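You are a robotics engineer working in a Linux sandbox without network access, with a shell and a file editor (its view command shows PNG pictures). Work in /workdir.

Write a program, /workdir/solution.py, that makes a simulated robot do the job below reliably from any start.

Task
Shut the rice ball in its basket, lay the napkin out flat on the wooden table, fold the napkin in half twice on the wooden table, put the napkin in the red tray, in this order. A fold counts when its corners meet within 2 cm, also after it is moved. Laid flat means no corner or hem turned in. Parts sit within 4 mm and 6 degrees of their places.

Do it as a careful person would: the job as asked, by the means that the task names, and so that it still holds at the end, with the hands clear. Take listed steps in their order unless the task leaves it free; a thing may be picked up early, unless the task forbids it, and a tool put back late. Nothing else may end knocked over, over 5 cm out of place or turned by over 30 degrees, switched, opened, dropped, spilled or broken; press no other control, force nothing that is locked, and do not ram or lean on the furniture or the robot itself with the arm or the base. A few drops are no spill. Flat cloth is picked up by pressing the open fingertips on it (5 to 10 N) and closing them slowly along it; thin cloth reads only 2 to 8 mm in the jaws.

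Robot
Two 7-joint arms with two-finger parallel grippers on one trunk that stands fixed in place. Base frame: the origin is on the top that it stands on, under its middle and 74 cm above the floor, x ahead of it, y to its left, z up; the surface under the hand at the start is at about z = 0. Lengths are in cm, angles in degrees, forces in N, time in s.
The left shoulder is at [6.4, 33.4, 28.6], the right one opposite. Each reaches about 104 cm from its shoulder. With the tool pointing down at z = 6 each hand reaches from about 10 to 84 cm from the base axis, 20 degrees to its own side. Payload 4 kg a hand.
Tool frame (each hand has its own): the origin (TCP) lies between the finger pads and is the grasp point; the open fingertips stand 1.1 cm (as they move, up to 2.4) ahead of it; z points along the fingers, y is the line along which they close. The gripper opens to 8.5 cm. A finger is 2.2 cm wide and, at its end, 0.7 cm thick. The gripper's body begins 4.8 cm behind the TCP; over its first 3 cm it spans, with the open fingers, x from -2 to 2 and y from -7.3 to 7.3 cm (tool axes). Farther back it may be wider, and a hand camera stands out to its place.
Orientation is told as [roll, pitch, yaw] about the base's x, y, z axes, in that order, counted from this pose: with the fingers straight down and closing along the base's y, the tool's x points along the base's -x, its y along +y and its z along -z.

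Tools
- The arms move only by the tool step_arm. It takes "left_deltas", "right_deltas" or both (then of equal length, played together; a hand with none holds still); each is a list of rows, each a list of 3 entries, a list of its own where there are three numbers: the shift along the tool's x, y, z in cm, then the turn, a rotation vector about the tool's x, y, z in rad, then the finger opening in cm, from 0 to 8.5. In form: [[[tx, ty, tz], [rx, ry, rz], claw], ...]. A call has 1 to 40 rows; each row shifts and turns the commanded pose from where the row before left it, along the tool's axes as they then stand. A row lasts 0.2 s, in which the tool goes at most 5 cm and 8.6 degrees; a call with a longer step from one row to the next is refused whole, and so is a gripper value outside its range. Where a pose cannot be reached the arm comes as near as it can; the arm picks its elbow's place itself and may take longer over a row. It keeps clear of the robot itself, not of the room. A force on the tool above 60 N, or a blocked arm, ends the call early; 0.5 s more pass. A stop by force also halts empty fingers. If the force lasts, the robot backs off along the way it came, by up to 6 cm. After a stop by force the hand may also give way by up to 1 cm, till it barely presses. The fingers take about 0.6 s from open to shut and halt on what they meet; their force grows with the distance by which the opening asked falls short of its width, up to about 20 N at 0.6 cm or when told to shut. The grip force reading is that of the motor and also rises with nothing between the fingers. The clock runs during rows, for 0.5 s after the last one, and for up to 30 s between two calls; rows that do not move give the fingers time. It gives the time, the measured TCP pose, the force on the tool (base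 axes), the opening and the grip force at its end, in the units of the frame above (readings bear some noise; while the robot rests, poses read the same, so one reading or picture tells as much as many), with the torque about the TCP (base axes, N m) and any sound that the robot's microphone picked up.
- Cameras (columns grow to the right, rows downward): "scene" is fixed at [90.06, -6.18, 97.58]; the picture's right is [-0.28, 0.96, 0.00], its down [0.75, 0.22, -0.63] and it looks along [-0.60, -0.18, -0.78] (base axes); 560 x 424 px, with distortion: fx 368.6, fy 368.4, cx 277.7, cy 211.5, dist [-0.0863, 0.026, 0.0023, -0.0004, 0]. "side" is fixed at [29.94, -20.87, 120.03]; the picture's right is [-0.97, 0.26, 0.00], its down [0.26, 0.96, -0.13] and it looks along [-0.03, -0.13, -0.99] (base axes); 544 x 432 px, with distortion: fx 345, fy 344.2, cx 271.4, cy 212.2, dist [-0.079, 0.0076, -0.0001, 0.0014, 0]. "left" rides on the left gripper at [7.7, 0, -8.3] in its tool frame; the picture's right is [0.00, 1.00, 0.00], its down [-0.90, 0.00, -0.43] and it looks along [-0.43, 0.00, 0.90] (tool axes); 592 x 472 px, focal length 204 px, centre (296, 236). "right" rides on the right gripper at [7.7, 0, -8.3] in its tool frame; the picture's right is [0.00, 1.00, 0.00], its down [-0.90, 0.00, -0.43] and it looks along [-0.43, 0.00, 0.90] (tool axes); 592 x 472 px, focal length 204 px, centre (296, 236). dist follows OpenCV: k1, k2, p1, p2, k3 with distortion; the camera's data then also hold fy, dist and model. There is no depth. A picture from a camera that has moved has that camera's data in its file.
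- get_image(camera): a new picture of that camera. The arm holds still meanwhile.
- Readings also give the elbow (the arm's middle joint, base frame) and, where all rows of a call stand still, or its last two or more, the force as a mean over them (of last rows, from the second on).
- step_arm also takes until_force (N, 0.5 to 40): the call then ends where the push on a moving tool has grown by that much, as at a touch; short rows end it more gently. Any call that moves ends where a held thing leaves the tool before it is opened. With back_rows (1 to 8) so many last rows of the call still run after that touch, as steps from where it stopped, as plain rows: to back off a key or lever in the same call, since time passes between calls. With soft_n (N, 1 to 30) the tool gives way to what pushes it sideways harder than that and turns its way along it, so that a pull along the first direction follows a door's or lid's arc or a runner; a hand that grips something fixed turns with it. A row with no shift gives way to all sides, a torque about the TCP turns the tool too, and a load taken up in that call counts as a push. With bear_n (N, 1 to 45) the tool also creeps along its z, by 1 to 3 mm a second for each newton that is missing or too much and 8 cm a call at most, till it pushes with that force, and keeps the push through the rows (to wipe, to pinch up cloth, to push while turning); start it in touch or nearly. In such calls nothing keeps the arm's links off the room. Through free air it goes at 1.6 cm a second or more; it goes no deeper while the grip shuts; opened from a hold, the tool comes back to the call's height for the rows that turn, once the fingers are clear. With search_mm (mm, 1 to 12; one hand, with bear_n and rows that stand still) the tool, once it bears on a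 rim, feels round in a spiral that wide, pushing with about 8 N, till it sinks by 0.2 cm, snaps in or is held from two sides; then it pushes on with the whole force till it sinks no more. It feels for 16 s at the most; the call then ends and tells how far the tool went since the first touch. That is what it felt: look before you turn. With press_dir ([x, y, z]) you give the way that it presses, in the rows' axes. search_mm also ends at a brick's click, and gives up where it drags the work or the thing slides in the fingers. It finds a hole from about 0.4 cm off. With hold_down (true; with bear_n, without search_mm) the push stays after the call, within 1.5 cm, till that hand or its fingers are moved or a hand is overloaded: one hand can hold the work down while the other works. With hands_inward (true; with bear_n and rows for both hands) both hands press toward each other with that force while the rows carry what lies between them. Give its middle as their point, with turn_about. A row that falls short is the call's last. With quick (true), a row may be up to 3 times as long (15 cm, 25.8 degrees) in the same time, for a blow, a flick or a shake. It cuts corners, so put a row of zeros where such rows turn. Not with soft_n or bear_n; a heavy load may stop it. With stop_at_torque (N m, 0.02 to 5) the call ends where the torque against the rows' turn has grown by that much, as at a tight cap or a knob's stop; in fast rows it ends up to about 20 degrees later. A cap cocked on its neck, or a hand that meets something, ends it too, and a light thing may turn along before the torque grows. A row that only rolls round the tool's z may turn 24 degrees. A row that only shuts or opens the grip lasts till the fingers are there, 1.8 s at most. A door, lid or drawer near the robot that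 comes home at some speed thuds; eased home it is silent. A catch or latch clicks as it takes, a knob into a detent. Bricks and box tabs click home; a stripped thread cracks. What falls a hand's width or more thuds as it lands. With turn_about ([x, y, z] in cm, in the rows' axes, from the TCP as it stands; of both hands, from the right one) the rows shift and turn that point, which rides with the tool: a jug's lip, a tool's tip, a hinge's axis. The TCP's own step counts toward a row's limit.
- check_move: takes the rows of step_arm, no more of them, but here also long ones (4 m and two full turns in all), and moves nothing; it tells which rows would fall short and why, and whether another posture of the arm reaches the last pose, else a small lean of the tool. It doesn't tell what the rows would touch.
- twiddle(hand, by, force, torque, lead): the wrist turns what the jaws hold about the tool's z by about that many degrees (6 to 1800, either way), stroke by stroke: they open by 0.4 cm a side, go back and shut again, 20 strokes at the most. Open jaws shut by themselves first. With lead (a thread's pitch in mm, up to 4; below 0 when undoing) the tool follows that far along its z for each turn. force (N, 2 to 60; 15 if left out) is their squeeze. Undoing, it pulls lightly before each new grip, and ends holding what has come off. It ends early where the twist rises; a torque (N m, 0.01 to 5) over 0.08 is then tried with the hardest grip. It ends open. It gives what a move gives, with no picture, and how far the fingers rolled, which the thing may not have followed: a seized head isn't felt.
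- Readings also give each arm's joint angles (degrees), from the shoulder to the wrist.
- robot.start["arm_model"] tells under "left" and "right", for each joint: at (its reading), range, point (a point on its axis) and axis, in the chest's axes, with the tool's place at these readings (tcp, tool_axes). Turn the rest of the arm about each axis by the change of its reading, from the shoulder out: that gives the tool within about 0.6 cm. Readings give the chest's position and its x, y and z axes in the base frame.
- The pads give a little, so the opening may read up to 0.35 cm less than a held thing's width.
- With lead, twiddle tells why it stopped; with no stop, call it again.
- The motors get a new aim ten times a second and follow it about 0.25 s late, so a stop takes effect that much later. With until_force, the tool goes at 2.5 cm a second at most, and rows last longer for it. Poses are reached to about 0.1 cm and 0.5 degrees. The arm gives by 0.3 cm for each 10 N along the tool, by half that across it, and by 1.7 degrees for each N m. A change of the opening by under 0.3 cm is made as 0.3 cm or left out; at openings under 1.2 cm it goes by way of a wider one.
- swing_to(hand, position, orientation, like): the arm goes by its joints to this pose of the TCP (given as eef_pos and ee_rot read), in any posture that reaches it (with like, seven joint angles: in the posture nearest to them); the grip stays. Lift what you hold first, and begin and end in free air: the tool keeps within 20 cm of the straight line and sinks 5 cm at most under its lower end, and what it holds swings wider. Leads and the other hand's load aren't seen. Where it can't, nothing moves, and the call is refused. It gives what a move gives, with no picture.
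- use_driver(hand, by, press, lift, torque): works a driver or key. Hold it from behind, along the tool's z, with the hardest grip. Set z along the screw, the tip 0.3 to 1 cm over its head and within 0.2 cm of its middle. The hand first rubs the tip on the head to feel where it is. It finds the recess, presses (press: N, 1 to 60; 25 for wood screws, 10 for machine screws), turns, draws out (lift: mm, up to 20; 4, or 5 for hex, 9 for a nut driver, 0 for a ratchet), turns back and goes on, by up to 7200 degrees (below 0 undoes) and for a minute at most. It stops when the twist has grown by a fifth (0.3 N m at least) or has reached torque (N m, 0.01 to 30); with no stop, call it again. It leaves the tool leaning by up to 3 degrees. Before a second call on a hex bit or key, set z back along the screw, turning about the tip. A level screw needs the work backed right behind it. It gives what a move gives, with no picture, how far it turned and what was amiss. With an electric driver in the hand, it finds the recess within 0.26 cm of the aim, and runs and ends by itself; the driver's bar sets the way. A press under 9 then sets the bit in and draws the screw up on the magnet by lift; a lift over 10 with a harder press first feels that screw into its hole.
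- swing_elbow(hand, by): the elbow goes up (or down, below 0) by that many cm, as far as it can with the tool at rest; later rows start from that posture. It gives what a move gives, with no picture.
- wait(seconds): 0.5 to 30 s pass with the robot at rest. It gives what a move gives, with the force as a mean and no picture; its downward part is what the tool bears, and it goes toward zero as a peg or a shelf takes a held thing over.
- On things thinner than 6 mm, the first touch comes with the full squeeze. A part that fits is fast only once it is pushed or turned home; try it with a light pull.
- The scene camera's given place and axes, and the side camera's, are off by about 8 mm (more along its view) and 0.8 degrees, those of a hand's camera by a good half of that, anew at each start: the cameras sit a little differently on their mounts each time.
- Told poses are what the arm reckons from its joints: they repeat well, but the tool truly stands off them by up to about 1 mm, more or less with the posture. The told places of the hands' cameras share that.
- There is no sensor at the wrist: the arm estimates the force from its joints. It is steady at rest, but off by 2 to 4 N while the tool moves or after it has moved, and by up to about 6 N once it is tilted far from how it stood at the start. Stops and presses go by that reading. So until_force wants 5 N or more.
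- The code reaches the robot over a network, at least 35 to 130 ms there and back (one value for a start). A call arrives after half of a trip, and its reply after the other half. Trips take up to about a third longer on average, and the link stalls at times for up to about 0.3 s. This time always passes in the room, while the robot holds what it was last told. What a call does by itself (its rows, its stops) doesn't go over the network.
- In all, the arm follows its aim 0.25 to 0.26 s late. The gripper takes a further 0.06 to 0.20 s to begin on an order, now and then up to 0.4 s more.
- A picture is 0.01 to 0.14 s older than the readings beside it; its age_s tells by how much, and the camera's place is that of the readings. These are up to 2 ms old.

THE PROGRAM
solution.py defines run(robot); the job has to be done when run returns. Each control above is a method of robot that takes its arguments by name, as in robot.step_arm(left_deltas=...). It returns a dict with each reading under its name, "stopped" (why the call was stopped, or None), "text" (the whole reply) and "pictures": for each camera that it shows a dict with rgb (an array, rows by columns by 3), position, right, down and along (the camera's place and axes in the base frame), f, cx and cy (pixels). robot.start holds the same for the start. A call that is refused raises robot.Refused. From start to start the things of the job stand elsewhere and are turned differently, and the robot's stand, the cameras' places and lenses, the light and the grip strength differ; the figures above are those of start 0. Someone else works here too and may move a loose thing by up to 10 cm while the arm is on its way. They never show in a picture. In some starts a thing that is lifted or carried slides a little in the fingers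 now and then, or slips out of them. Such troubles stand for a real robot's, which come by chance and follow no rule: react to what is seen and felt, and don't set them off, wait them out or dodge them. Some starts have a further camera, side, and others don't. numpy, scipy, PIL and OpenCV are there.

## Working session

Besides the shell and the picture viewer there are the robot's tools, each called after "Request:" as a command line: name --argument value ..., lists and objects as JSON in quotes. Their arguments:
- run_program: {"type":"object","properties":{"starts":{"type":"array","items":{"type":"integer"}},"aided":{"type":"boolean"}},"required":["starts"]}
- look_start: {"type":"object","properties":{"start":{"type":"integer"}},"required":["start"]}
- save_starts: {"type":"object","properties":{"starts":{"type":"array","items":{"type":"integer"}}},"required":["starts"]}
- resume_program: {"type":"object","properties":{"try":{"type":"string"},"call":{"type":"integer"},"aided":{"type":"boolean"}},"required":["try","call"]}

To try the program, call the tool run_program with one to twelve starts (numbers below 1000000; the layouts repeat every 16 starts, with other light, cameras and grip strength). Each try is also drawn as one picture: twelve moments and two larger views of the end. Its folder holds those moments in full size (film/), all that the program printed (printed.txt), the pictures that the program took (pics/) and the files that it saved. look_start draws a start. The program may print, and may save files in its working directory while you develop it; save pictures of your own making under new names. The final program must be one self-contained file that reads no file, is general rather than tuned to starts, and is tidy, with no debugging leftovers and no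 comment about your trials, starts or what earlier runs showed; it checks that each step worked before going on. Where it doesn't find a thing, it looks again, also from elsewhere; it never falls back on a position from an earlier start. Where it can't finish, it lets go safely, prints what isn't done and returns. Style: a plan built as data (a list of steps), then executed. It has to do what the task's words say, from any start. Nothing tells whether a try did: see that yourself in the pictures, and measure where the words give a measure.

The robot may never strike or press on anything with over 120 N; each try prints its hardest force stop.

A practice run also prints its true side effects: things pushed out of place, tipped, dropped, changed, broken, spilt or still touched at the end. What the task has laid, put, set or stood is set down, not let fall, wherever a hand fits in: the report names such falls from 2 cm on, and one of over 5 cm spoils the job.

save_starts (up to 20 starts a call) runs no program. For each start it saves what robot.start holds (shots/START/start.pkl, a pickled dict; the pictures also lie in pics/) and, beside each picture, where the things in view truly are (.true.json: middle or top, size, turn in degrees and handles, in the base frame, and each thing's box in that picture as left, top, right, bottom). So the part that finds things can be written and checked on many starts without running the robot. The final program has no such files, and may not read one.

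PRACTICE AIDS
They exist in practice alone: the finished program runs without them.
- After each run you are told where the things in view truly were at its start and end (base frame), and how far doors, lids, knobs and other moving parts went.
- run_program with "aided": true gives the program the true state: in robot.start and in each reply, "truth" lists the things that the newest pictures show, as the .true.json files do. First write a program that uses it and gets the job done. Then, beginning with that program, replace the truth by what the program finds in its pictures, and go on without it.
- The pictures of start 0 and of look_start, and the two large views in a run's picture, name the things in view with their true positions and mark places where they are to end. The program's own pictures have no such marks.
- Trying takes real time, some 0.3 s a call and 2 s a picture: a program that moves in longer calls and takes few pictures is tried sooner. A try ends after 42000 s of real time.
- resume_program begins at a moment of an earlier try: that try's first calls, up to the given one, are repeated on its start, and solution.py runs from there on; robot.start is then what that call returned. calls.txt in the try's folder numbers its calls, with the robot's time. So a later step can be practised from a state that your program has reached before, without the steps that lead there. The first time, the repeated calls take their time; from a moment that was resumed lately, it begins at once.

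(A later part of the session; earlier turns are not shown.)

View /workdir/v/m_scene.png

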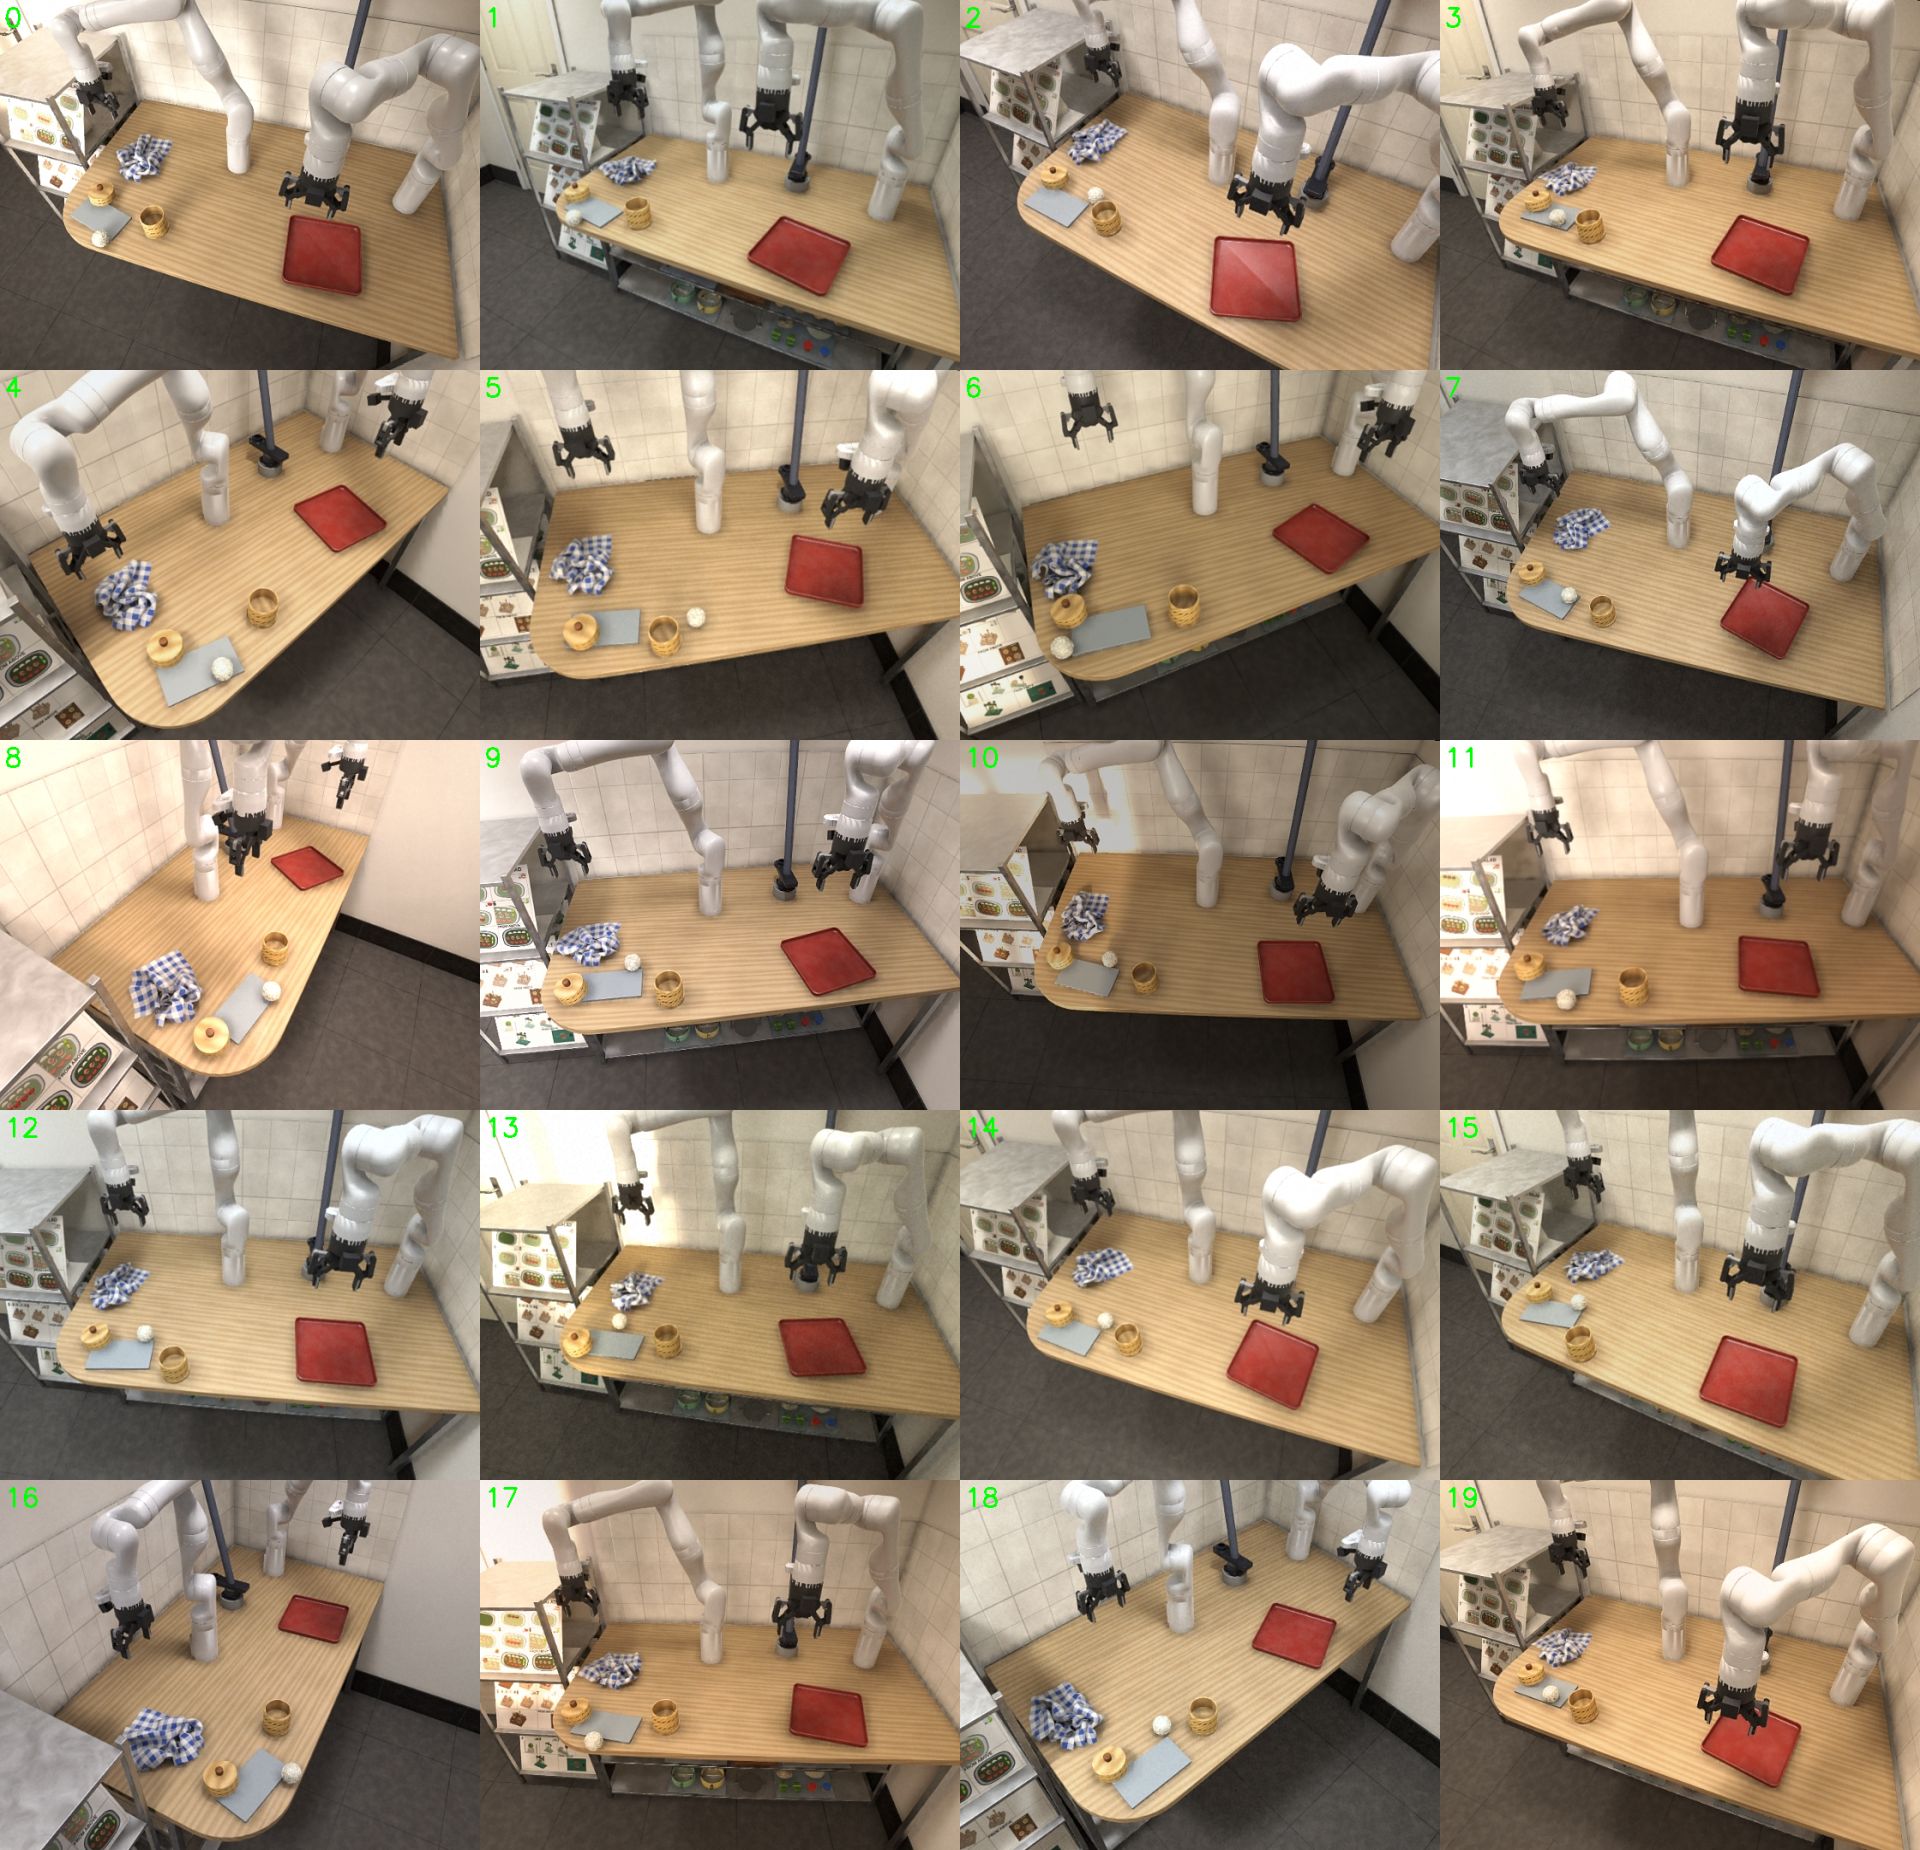

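View /workdir/v/m_right.png

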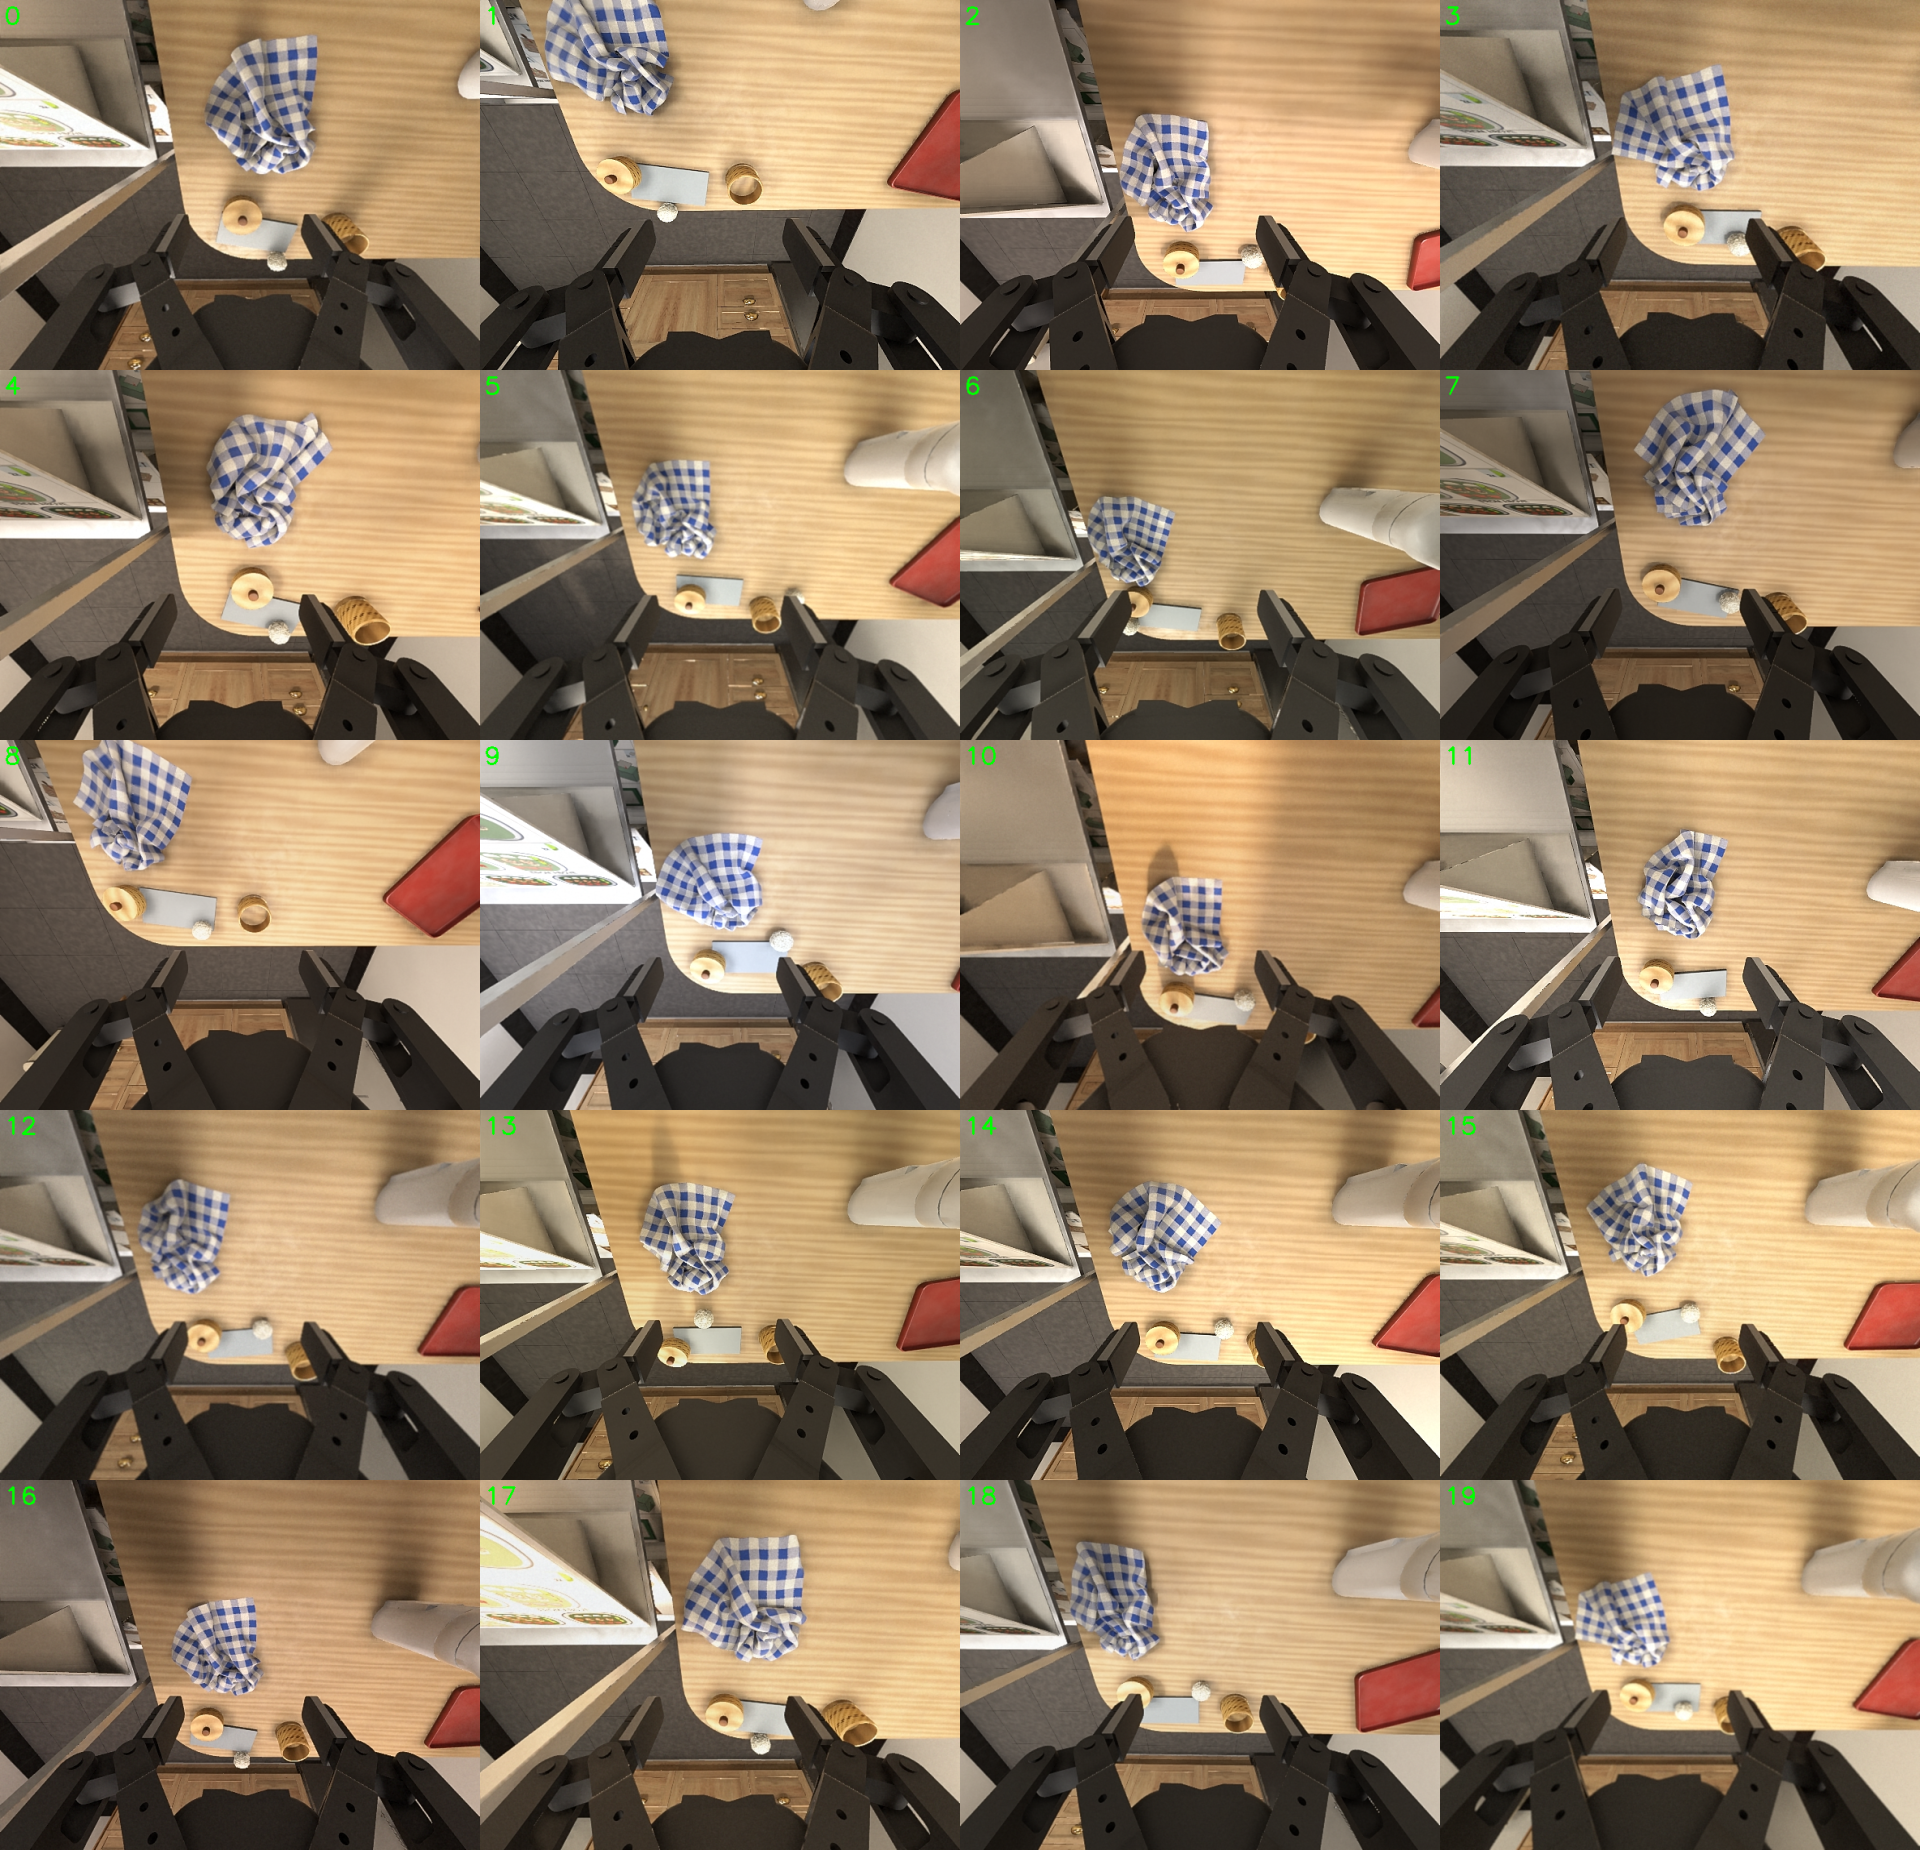

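```bash
cd /workdir; python3 -c "
import pickle,cv2,numpy as np
d=pickle.load(open('shots/4/start.pkl','rb'))
a=d['pictures']['scene']['rgb'][230:420,90:360,::-1]
d=pickle.load(open('shots/17/start.pkl','rb'))
b=d['pictures']['right']['rgb'][50:240,220:490,::-1]
cv2.imwrite('v/a.png',cv2.resize(np.hstack([a,b]),None,fx=3,fy=3,interpolation=cv2.INTER_CUBIC))
for s in range(20):
    d=pickle.load(open(f'shots/{s}/start.pkl','rb'))
    print(s,[ (np.round(d['pictures'][h]['position']-d[h+'_eef_pos'],1).tolist(),np.round(d['pictures'][h]['along'],2).tolist(),d['pictures'][h]['f'],d['pictures'][h]['rgb'].shape[:2], 'dist' in d['pictures'][h]) for h in ('left','right')])
"; which gcc g++ cc clang; pip list 2>/dev/null | head -40
```

```text
0 [([-7.7, 0.1, 8.2], [0.43, -0.0, -0.9], 204.5, (472, 592), False), ([-7.7, 0.0, 8.3], [0.43, -0.0, -0.9], 204.5, (472, 592), False)]
1 [([-7.8, -0.0, 8.2], [0.43, -0.0, -0.9], 204.5, (472, 592), False), ([-7.7, -0.0, 8.3], [0.43, -0.0, -0.9], 204.5, (472, 592), False)]
2 [([-7.6, 0.0, 8.2], [0.43, 0.0, -0.9], 204.5, (472, 592), False), ([-7.7, 0.0, 8.3], [0.43, 0.0, -0.9], 204.5, (472, 592), False)]
3 [([-7.7, 0.1, 8.2], [0.43, -0.0, -0.9], 204.5, (472, 592), False), ([-7.7, 0.0, 8.3], [0.43, -0.0, -0.9], 204.5, (472, 592), False)]
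4 [([-7.6, -0.0, 8.2], [0.43, -0.0, -0.9], 204.5, (472, 592), False), ([-7.7, 0.0, 8.3], [0.43, 0.0, -0.9], 204.5, (472, 592), False)]
5 [([-7.7, 0.0, 8.2], [0.43, 0.0, -0.9], 204.5, (472, 592), False), ([-7.7, -0.0, 8.4], [0.43, 0.0, -0.9], 204.5, (472, 592), False)]
6 [([-7.7, -0.0, 8.2], [0.43, -0.0, -0.9], 204.5, (472, 592), False), ([-7.7, -0.0, 8.3], [0.43, -0.0, -0.9], 204.5, (472, 592), False)]
7 [([-7.7, 0.1, 8.2], [0.43, 0.0, -0.9], 204.5, (472, 592), False), ([-7.7, 0.0, 8.4], [0.43, 0.0, -0.9], 204.5, (472, 592), False)]
8 [([-7.8, -0.1, 8.2], [0.43, 0.0, -0.9], 204.5, (472, 592), False), ([-7.7, -0.0, 8.4], [0.43, 0.0, -0.9], 204.5, (472, 592), False)]
9 [([-7.8, -0.0, 8.2], [0.43, 0.0, -0.9], 204.5, (472, 592), False), ([-7.7, 0.0, 8.3], [0.43, 0.0, -0.9], 204.5, (472, 592), False)]
10 [([-7.8, 0.0, 8.2], [0.43, -0.0, -0.9], 204.5, (472, 592), False), ([-7.7, 0.0, 8.4], [0.43, -0.0, -0.9], 204.5, (472, 592), False)]
11 [([-7.6, 0.0, 8.2], [0.43, 0.0, -0.9], 204.5, (472, 592), False), ([-7.7, 0.0, 8.4], [0.43, -0.0, -0.9], 204.5, (472, 592), False)]
12 [([-7.7, 0.1, 8.2], [0.43, 0.0, -0.9], 204.5, (472, 592), False), ([-7.7, 0.0, 8.4], [0.43, -0.0, -0.9], 204.5, (472, 592), False)]
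13 [([-7.6, 0.0, 8.2], [0.43, -0.0, -0.9], 204.5, (472, 592), False), ([-7.6, -0.0, 8.4], [0.43, 0.0, -0.9], 204.5, (472, 592), False)]
14 [([-7.8, -0.0, 8.2], [0.43, -0.0, -0.9], 204.5, (472, 592), False), ([-7.7, 0.0, 8.3], [0.43, -0.0, -0.9], 204.5, (472, 592), False)]
15 [([-7.6, -0.0, 8.2], [0.43, 0.0, -0.9], 204.5, (472, 592), False), ([-7.7, -0.0, 8.4], [0.43, 0.0, -0.9], 204.5, (472, 592), False)]
16 [([-7.7, 0.1, 8.2], [0.43, -0.0, -0.9], 204.5, (472, 592), False), ([-7.7, 0.0, 8.3], [0.43, 0.0, -0.9], 204.5, (472, 592), False)]
17 [([-7.8, -0.0, 8.2], [0.43, 0.0, -0.9], 204.5, (472, 592), False), ([-7.7, -0.0, 8.3], [0.43, 0.0, -0.9], 204.5, (472, 592), False)]
18 [([-7.7, -0.1, 8.2], [0.43, 0.0, -0.9], 204.5, (472, 592), False), ([-7.7, 0.0, 8.3], [0.43, 0.0, -0.9], 204.5, (472, 592), False)]
19 [([-7.6, 0.0, 8.2], [0.43, 0.0, -0.9], 204.5, (472, 592), False), ([-7.7, 0.0, 8.4], [0.43, 0.0, -0.9], 204.5, (472, 592), False)]which: no gcc in (/usr/local/sbin:/usr/local/bin:/usr/sbin:/usr/bin:/sbin:/bin)
which: no g++ in (/usr/local/sbin:/usr/local/bin:/usr/sbin:/usr/bin:/sbin:/bin)
which: no cc in (/usr/local/sbin:/usr/local/bin:/usr/sbin:/usr/bin:/sbin:/bin)
which: no clang in (/usr/local/sbin:/usr/local/bin:/usr/sbin:/usr/bin:/sbin:/bin)
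```

View /workdir/v/a.png

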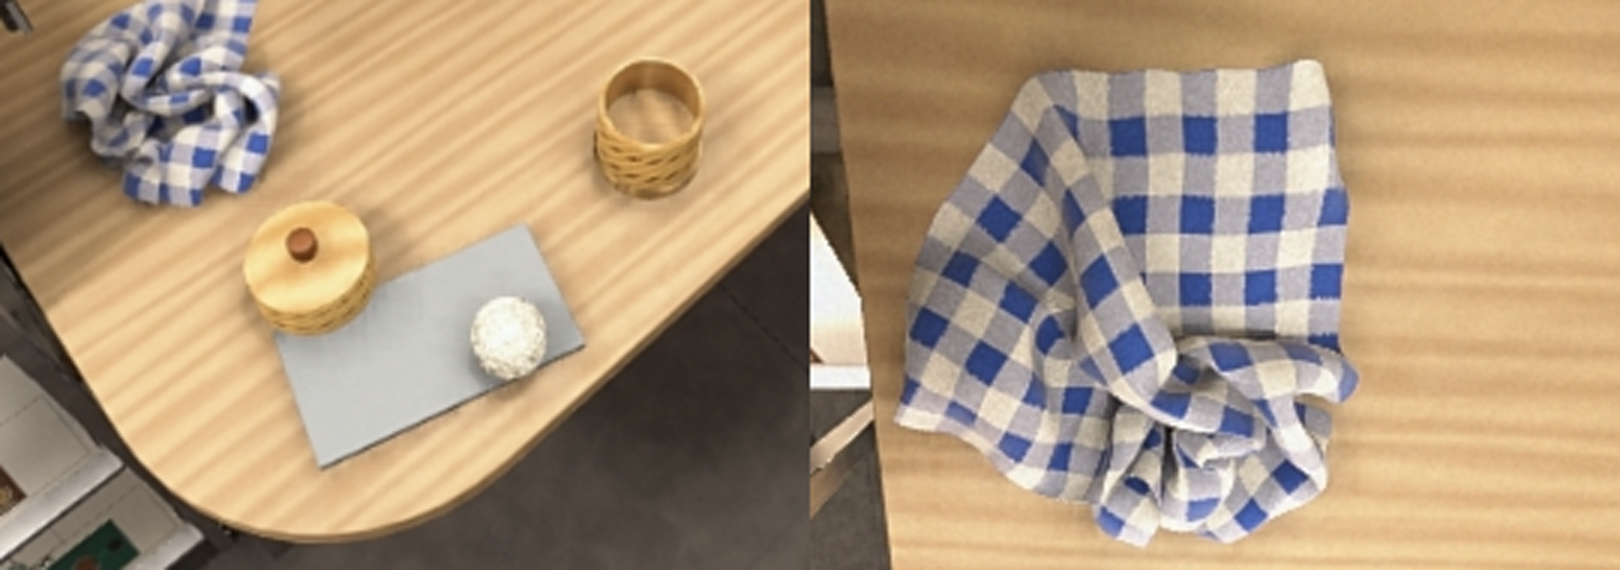

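```bash
mkdir -p /workdir/dev && cd /workdir && cat > dev/x0.py <<'E'
import time, json, pickle
import numpy as np, cv2
from scipy.spatial.transform import Rotation as Rot, Slerp
R0=np.diag([-1.,1.,-1.])
def ori(yaw=0,pitch=0,roll=0):
    return Rot.from_euler('xyz',[roll,pitch,yaw],degrees=True).as_matrix()@R0
class B:
    def __init__(s,robot):
        s.r=robot; s.last=robot.start; s.gap={h:s.last[h+'_finger_gap'] for h in('left','right')}
        s.gap={h:(8.5 if g>8.3 else (0 if g<1 else g)) for h,g in s.gap.items()}
        s.truth={}; s.upd(s.last)
    def upd(s,o):
        s.last=o
        t=o.get('truth')
        if t:
            for x in (t['things'] if isinstance(t,dict) else t): s.truth[x['name']]=x
        return o
    def pos(s,h): return np.array(s.last[h+'_eef_pos'],float)
    def R(s,h):
        r,p,y=s.last[h+'_ee_rot']; return ori(y,p,r)
    def rows(s,h,way,v=4.0,w=7.5,n=None):
        p,R=s.pos(h),s.R(h); out=[]
        for wp in way:
            q,Q,g=wp[:3]
            q=p if q is None else np.array(q,float); Q=R if Q is None else Q
            if g is not None: s.gap[h]=g
            rv=Rot.from_matrix(R.T@Q).as_rotvec()
            k=max(1,int(np.ceil(np.linalg.norm(q-p)/v)),int(np.ceil(np.degrees(np.linalg.norm(rv))/w)))
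            if len(wp)>3: k=wp[3]
            d=(q-p)/k
            for i in range(k):
                out.append([(R.T@d).tolist(),(rv/k).tolist(),float(s.gap[h])])
                R=R@Rot.from_rotvec(rv/k).as_matrix()
            p=q
        return out
    def go(s,h,p=None,R=None,g=None,v=4.0,n=None,**kw):
        return s.path(h,[(p,R,g) if n is None else (p,R,g,n)],v,**kw)
    def path(s,h,way,v=4.0,**kw):
        rows=s.rows(h,way,v)
        for i in range(0,len(rows),40):
            o=s.upd(s.r.step_arm(**{h+'_deltas':rows[i:i+40]},**kw))
            if o['stopped']: break
        s.show(h); return o
    def both(s,wl,wr,v=4.0,**kw):
        a=s.rows('left',wl,v); b=s.rows('right',wr,v)
        while len(a)<len(b): a.append([[0,0,0],[0,0,0],a[-1][2]])
        while len(b)<len(a): b.append([[0,0,0],[0,0,0],b[-1][2]])
        for i in range(0,len(a),40):
            o=s.upd(s.r.step_arm(left_deltas=a[i:i+40],right_deltas=b[i:i+40],**kw))
            if o['stopped']: break
        s.show('left'); s.show('right'); return o
    def show(s,h):
        o=s.last
        print('t=%.1f'%o['time_s'],h,o[h+'_eef_pos'],o[h+'_ee_rot'],'F',o[h+'_force'],'gap',o[h+'_finger_gap'],o[h+'_grasp_force'],'J',o[h+'_joint angles'],'stop:',o['stopped'],list(o.get('pictures',{})))
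    def pic(s,c):
        o=s.r.get_image(camera=c)
        t=o.get('truth')
        if t:
            for x in (t['things'] if isinstance(t,dict) else t): s.truth[x['name']]=x
        return o['pictures'][c]
    def nap(s):
        n=s.truth.get('napkin'); print('  NAP',{k:v for k,v in n.items() if k not in('name','box')})
E
cat > dev/e1.py <<'E'
def run(robot):
    b=B(robot); T=b.truth
    print(type(robot.start.get('truth')), [m for m in dir(robot) if not m.startswith('_')])
    t0=time.time()
    lid=np.array(T['woven lid']['centre']); bas=np.array(T['rice basket']['centre']); ball=np.array(T['sticky rice ball']['centre'])
    o=b.go('right',[lid[0]+4,lid[1]+4,16],ori(0,20)); print(o['text']); b.pic('right')
    b.go('right',[bas[0]+4,bas[1],16],ori(0,20)); b.pic('right')
    b.go('right',[bas[0]-3,bas[1],13],ori(0,0)); b.pic('right')
    n=T['napkin']; c=np.array(n['centre'])
    b.go('right',[c[0]+12,c[1]+3,20],ori(0,20)); o=robot.get_image(camera='right'); print(o['text'], list(o))
    k=np.array(n['own_corners'][3]); d=(c-k)[:2]; d/=np.linalg.norm(d)
    p=k[:2]+d*3
    yaw=np.degrees(np.arctan2(d[1],d[0]))
    b.go('right',[p[0],p[1],12],ori(yaw),3.0)
    b.go('right',[p[0],p[1],4]); b.pic('right')
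    o=b.go('right',[p[0],p[1],-1],v=0.5,until_force=6);print(o['text'])
    o=b.path('right',[(None,None,g,1) for g in (3,2.5,2,1.5,1,0.5,0,0,0)],bear_n=7);print(o['text'])
    b.pic('right')
    b.go('right',[p[0],p[1],10]); b.pic('right')
    b.go('right',[p[0],p[1],50]); b.pic('scene'); b.nap()
    b.go('right',[28,-45,50],ori(0)); b.pic('scene'); b.nap(); b.pic('right')
    print('real',time.time()-t0)
E
cat dev/x0.py dev/e1.py > solution.py
```

```text
(no output)
```

Request:
run_program --starts '[0]' --aided true

```text
start 0: the program ran to its end; ended at 28 s after 21 calls; force stops 0; side effects: none; picture: runs/002_start0/film.png
truly, at the start (base frame, cm): rice basket middle [42.8, -52.2, 4.0], turned 108.0 degrees; sticky rice ball middle [53.8, -67.6, 2.8], turned 100.0 degrees; woven lid middle [36.8, -77.9, 3.7], turned -43.0 degrees; napkin middle [16.2, -72.6, 1.8], its own corners [[19.8, -67.7, 0.1], [25.5, -76.9, 1.8], [16.2, -82.4, 0.1], [0.8, -65.4, 0.2]], 35% lying open; wooden table top [16.5, -22.5, 0.0], turned -90.0 degrees; rice tray top [35.7, 5.5, 0.4], turned 95.0 degrees; rice board middle [45.1, -74.0, 0.5], turned 78.0 degrees; red tray middle [35.7, 5.5, 1.0], turned 95.0 degrees
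truly, at the end (base frame, cm): rice basket middle [42.8, -52.2, 4.0], turned 108.0 degrees; sticky rice ball middle [53.8, -67.6, 2.8], turned 100.0 degrees; woven lid middle [36.8, -77.9, 3.7], turned -43.0 degrees; napkin middle [16.0, -72.4, 1.8], its own corners [[19.8, -67.7, 0.1], [25.6, -76.8, 1.7], [16.2, -82.4, 0.1], [-0.2, -64.6, 0.6]], 37% lying open; wooden table top [16.5, -22.5, 0.0], turned -90.0 degrees; rice tray top [35.7, 5.5, 0.4], turned 95.0 degrees; red tray middle [35.7, 5.5, 1.0], turned 95.0 degrees
e_rot: [0.1, 0.0, -25.0]
right_force: [-0.5, 0.3, 3.1]
right_moment: [-0.4, -0.01, 0.17]
right_finger_gap: 3.08
right_grasp_force: 0.0
right_joint angles: [-75.3, 36.3, 26.1, 127.7, -39.6, 24.1, -71.1]
right_elbow: [11.8, -57.5, 62.31]
right joints allow a turn about the tool's z of: [130.0, -360.0]
chest position: [-0.0, 0.02, 28.58]
chest axes: [[1.0, 0.0, 0.0], [0.0, 1.0, 0.0], [0.0, 0.0, 1.0]]
stopped in row 5 (right hand): the force on the tool changed by as much as was asked; the commanded pose now lies on the row's line, as far along as the tool got
t=20.5 right [3.46, -66.76, 2.56] [-0.3, 0.1, -25.0] F [-1.7, 0.7, 6.6] gap 0.12 1.1 J [-75.3, 36.2, 26.0, 127.9, -39.8, 23.6, -70.9] stop: None []
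time_s: 20.5
left_eef_pos: [45.88, -3.42, 36.79]
left_ee_rot: [0.0, -0.1, 0.0]
left_force: [-1.1, 0.7, 0.5]
left_mean force: [-1.16, 0.67, 0.31]
left_moment: [0.02, -0.1, 0.06]
left_finger_gap: 8.52
left_grasp_force: 0.1
left_joint angles: [46.0, 32.7, 8.2, 50.6, -4.4, 96.9, 140.4]
left_elbow: [22.21, 17.0, 63.9]
right_eef_pos: [3.46, -66.76, 2.56]
right_ee_rot: [-0.3, 0.1, -25.0]
right_force: [-1.7, 0.7, 6.6]
right_mean force: [-1.23, 0.45, 6.8]
right_moment: [-0.46, -0.13, 0.15]
right_finger_gap: 0.12
right_grasp_force: 1.1
right_joint angles: [-75.3, 36.2, 26.0, 127.9, -39.8, 23.6, -70.9]
right_elbow: [11.8, -57.4, 62.4]
right joints allow a turn about the tool's z of: [130.0, -360.0]
chest position: [-0.0, 0.02, 28.58]
chest axes: [[1.0, 0.0, 0.0], [0.0, 1.0, -0.0001], [0.0, 0.0001, 1.0]]
t=21.6 right [3.47, -66.62, 9.74] [-0.2, 0.0, -25.0] F [-1.3, -0.2, 1.0] gap 0.04 0.1 J [-65.2, 26.7, 39.0, 125.1, -28.1, 36.8, -80.9] stop: None []
t=25.2 right [3.46, -66.98, 49.92] [-0.1, 0.1, -25.0] F [0.5, -0.3, 2.2] gap 0.04 0.3 J [-50.6, 7.0, 53.5, 65.9, -5.9, 109.8, -103.1] stop: None []
  NAP {'centre': [16.0, -72.4, 1.8], 'corners': [[25.6, -76.8, 1.7], [20.5, -62.1, 0.4], [-0.2, -64.6, 0.6], [7.2, -82.6, 0.1]], 'top_z': 6.1, 'own_corners': [[19.8, -67.7, 0.1], [25.6, -76.8, 1.7], [16.2, -82.4, 0.1], [-0.2, -64.6, 0.6]], 'lies_open': 0.37}
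t=27.7 right [28.08, -44.95, 50.16] [-0.2, 0.1, 0.0] F [-1.1, -0.8, 0.9] gap 0.04 0.0 J [-18.7, -6.4, 7.9, 76.4, 1.2, 109.9, -152.9] stop: None []
  NAP {'centre': [16.0, -72.4, 1.8], 'corners': [[25.6, -76.8, 1.7], [20.5, -62.1, 0.4], [-0.2, -64.6, 0.6], [7.2, -82.6, 0.1]], 'top_z': 6.1, 'own_corners': [[19.8, -67.7, 0.1], [25.6, -76.8, 1.7], [16.2, -82.4, 0.1], [-0.2, -64.6, 0.6]], 'lies_open': 0.37}
real 60.67383813858032
```

```bash
cd /workdir; ls runs/002_start0 runs/002_start0/*/; grep -v '^left_\|^chest\|^right_' runs/002_start0/printed.txt | cut -c1-250 | head -30; cat runs/002_start0/calls.txt | cut -c1-150
cat > dev/pm.py <<'E'
#!/usr/bin/env python3
"""pm.py out cols width files..."""
import sys,cv2,numpy as np,os
out,cols,w=sys.argv[1],int(sys.argv[2]),int(sys.argv[3])
ims=[]
h=None
for f in sys.argv[4:]:
    im=cv2.imread(f)
    if h is None: h=int(im.shape[0]*w/im.shape[1])
    im=cv2.resize(im,(w,h),interpolation=cv2.INTER_AREA if im.shape[1]>w else cv2.INTER_CUBIC)
    p=f.split('/'); lab=(p[1].split('_start')[-1]+' ' if p[0]=='runs' else '')+os.path.basename(f)[:-4]
    cv2.putText(im,lab,(3,14),0,0.5,(0,0,0),3); cv2.putText(im,lab,(3,14),0,0.5,(0,255,0),1)
    ims.append(im)
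while len(ims)%cols: ims.append(np.zeros_like(ims[0]))
cv2.imwrite(out,np.vstack([np.hstack(ims[i:i+cols]) for i in range(0,len(ims),cols)]))
E
chmod +x dev/pm.py; dev/pm.py v/a.png 3 592 $(ls runs/002_start0/pics/*.png | grep -v /000_ | head -6)
```

```text
runs/002_start0:
calls.txt
film
film.png
pics
printed.txt
solution.py

runs/002_start0/film/:
00_0s.png
01_5s.png
02_5s.png
03_11s.png
04_11s.png
05_21s.png
06_21s.png
07_25s.png
08_25s.png
09_28s.png
10_28s.png
11_28s.png

runs/002_start0/pics/:
000_left.json
000_left.png
000_right.json
000_right.png
000_scene.json
000_scene.png
000_side.json
000_side.png
002_right.json
002_right.png
004_right.json
004_right.png
007_right.json
007_right.png
009_right.json
009_right.png
013_right.json
013_right.png
017_right.json
017_right.png
019_right.json
019_right.png
021_scene.json
021_scene.png
023_scene.json
023_scene.png
024_right.json
024_right.png
<class 'list'> ['Refused', 'start']
t=1.8 right [40.85, -73.9, 16.01] [-0.3, 20.0, 0.1] F [-1.2, -0.7, 0.7] gap 8.52 0.1 J [-30.7, 49.9, 25.0, 62.9, -3.5, 83.2, -129.5] stop: None []
time_s: 1.8
right joints allow a turn about the tool's z of: [70.0, -340.0]
t=3.8 right [46.86, -52.19, 16.14] [0.2, 19.9, 0.2] F [-0.1, -1.2, 1.0] gap 8.52 0.1 J [-8.6, 41.5, 21.6, 79.0, -5.3, 79.7, -150.7] stop: None []
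t=5.1 right [39.75, -52.17, 13.04] [-0.1, 0.1, -0.2] F [-0.4, 0.6, 1.7] gap 8.52 0.0 J [-6.6, 26.2, 31.5, 113.4, -18.7, 45.5, -131.5] stop: None []
t=7.1 right [28.11, -69.57, 19.91] [0.1, 20.0, -0.1] F [1.0, 0.1, 1.2] gap 8.52 0.1 J [-23.6, 35.0, 40.2, 89.5, -4.8, 72.9, -118.0] stop: None []
taken ['stopped', 'text', 'taken', 'truth', 'pictures']
t=10.0 right [3.73, -66.72, 11.91] [0.0, 0.0, -25.0] F [0.1, -0.5, 1.2] gap 3.08 0.0 J [-63.6, 23.7, 39.9, 123.3, -23.3, 40.5, -85.8] stop: None []
t=11.0 right [3.45, -66.57, 4.01] [0.1, 0.2, -24.9] F [-1.5, -0.4, 2.3] gap 3.08 0.1 J [-73.2, 34.2, 29.0, 127.4, -36.8, 26.8, -73.4] stop: None []
t=12.7 right [3.54, -66.72, 2.49] [0.1, 0.0, -25.0] F [-0.5, 0.3, 3.1] gap 3.08 0.0 J [-75.3, 36.3, 26.1, 127.7, -39.6, 24.1, -71.1] stop: stopped in row 5 (right hand): the force on the tool changed by as much as was asked; the commanded pose now li
time_s: 12.7
right joints allow a turn about the tool's z of: [130.0, -360.0]
stopped in row 5 (right hand): the force on the tool changed by as much as was asked; the commanded pose now lies on the row's line, as far along as the tool got
t=20.5 right [3.46, -66.76, 2.56] [-0.3, 0.1, -25.0] F [-1.7, 0.7, 6.6] gap 0.12 1.1 J [-75.3, 36.2, 26.0, 127.9, -39.8, 23.6, -70.9] stop: None []
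time_s: 20.5
right joints allow a turn about the tool's z of: [130.0, -360.0]
t=21.6 right [3.47, -66.62, 9.74] [-0.2, 0.0, -25.0] F [-1.3, -0.2, 1.0] gap 0.04 0.1 J [-65.2, 26.7, 39.0, 125.1, -28.1, 36.8, -80.9] stop: None []
t=25.2 right [3.46, -66.98, 49.92] [-0.1, 0.1, -25.0] F [0.5, -0.3, 2.2] gap 0.04 0.3 J [-50.6, 7.0, 53.5, 65.9, -5.9, 109.8, -103.1] stop: None []
  NAP {'centre': [16.0, -72.4, 1.8], 'corners': [[25.6, -76.8, 1.7], [20.5, -62.1, 0.4], [-0.2, -64.6, 0.6], [7.2, -82.6, 0.1]], 'top_z': 6.1, 'own_corners': [[19.8, -67.7, 0.1], [25.6, -76.8, 1.7], [16.2, -82.4, 0.1], [-0.2, -64.6, 0.6]], 'lies_open
t=27.7 right [28.08, -44.95, 50.16] [-0.2, 0.1, 0.0] F [-1.1, -0.8, 0.9] gap 0.04 0.0 J [-18.7, -6.4, 7.9, 76.4, 1.2, 109.9, -152.9] stop: None []
  NAP {'centre': [16.0, -72.4, 1.8], 'corners': [[25.6, -76.8, 1.7], [20.5, -62.1, 0.4], [-0.2, -64.6, 0.6], [7.2, -82.6, 0.1]], 'top_z': 6.1, 'own_corners': [[19.8, -67.7, 0.1], [25.6, -76.8, 1.7], [16.2, -82.4, 0.1], [-0.2, -64.6, 0.6]], 'lies_open
real 60.67383813858032
1 1.8 s step_arm
2 1.9 s get_image
3 3.8 s step_arm
4 3.9 s get_image
5 5.1 s step_arm
6 5.2 s get_image
7 7.1 s step_arm
8 7.2 s get_image
9 10.0 s step_arm
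10 11.0 s step_arm
11 11.1 s get_image
12 12.7 s step_arm
13 20.5 s step_arm
14 20.6 s get_image
15 21.6 s step_arm
16 21.7 s get_image
17 25.2 s step_arm
18 25.3 s get_image
19 27.7 s step_arm
20 27.8 s get_image
21 27.9 s get_image
```

View /workdir/v/a.png

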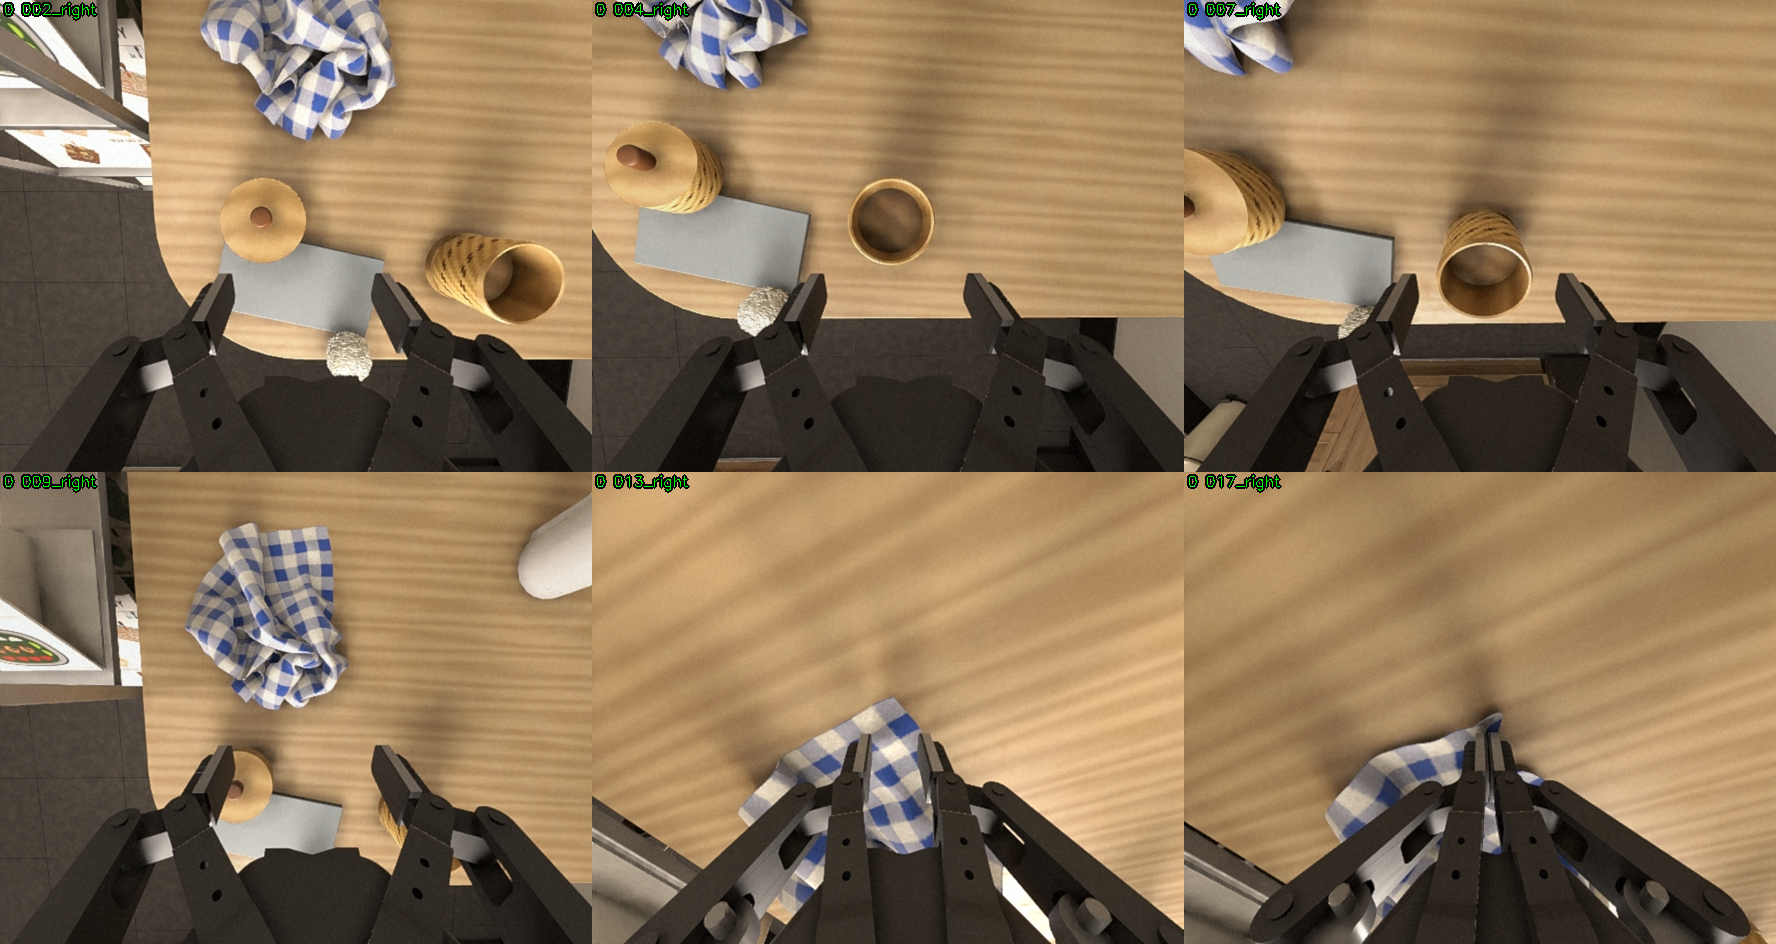

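```bash
cd /workdir && python3 - <<'E'
import json,glob
L=[]
for s in range(16):
    th={}
    for f in glob.glob(f'shots/{s}/pics/*.true.json'):
        for t in json.load(open(f))['things']: th[t['name']]=t
    L.append(th['rice basket']['centre'][:2])
open('dev/x0.py','a').write(f'''
LAY={L}
def layout(T):
    return int(np.argmin(np.linalg.norm(np.array(LAY)-T['rice basket']['centre'][:2],axis=1)))
''')
E
cat > dev/e2.py <<'E'
def run(robot):
    b=B(robot); T=b.truth; L=layout(T); t0=time.time()
    n=T['napkin']; c=np.array(n['centre'])
    k=np.array(n['own_corners'][3]); d=(c-k)[:2]; d/=np.linalg.norm(d)
    g0,dist,turn,F,step={0:(5,4.5,0,7,0.5),1:(5,4,90,7,0.5),2:(8.5,5,0,7,0.5),3:(4,4,0,10,0.5)}[L]
    p=k[:2]+d*dist
    yaw=np.degrees(np.arctan2(d[1],d[0]))+turn
    b.go('right',[p[0],p[1],12],ori(yaw),g0)
    b.go('right',[p[0],p[1],3.2]); b.pic('right')
    o=b.go('right',[p[0],p[1],-1],v=0.5,until_force=5)
    o=b.path('right',[(None,None,max(g,0),1) for g in np.arange(g0,-1.4,-step)],bear_n=F)
    b.pic('right')
    b.go('right',[p[0],p[1],10],v=2); b.pic('right')
    b.go('right',[p[0],p[1],50]); b.pic('scene'); b.nap()
    b.go('right',[28,-50,50],ori(0)); b.upd(robot.wait(seconds=2)); b.pic('scene'); b.nap()
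    print('real',time.time()-t0)
E
cat dev/x0.py dev/e2.py > solution.py
```

```text
(no output)
```

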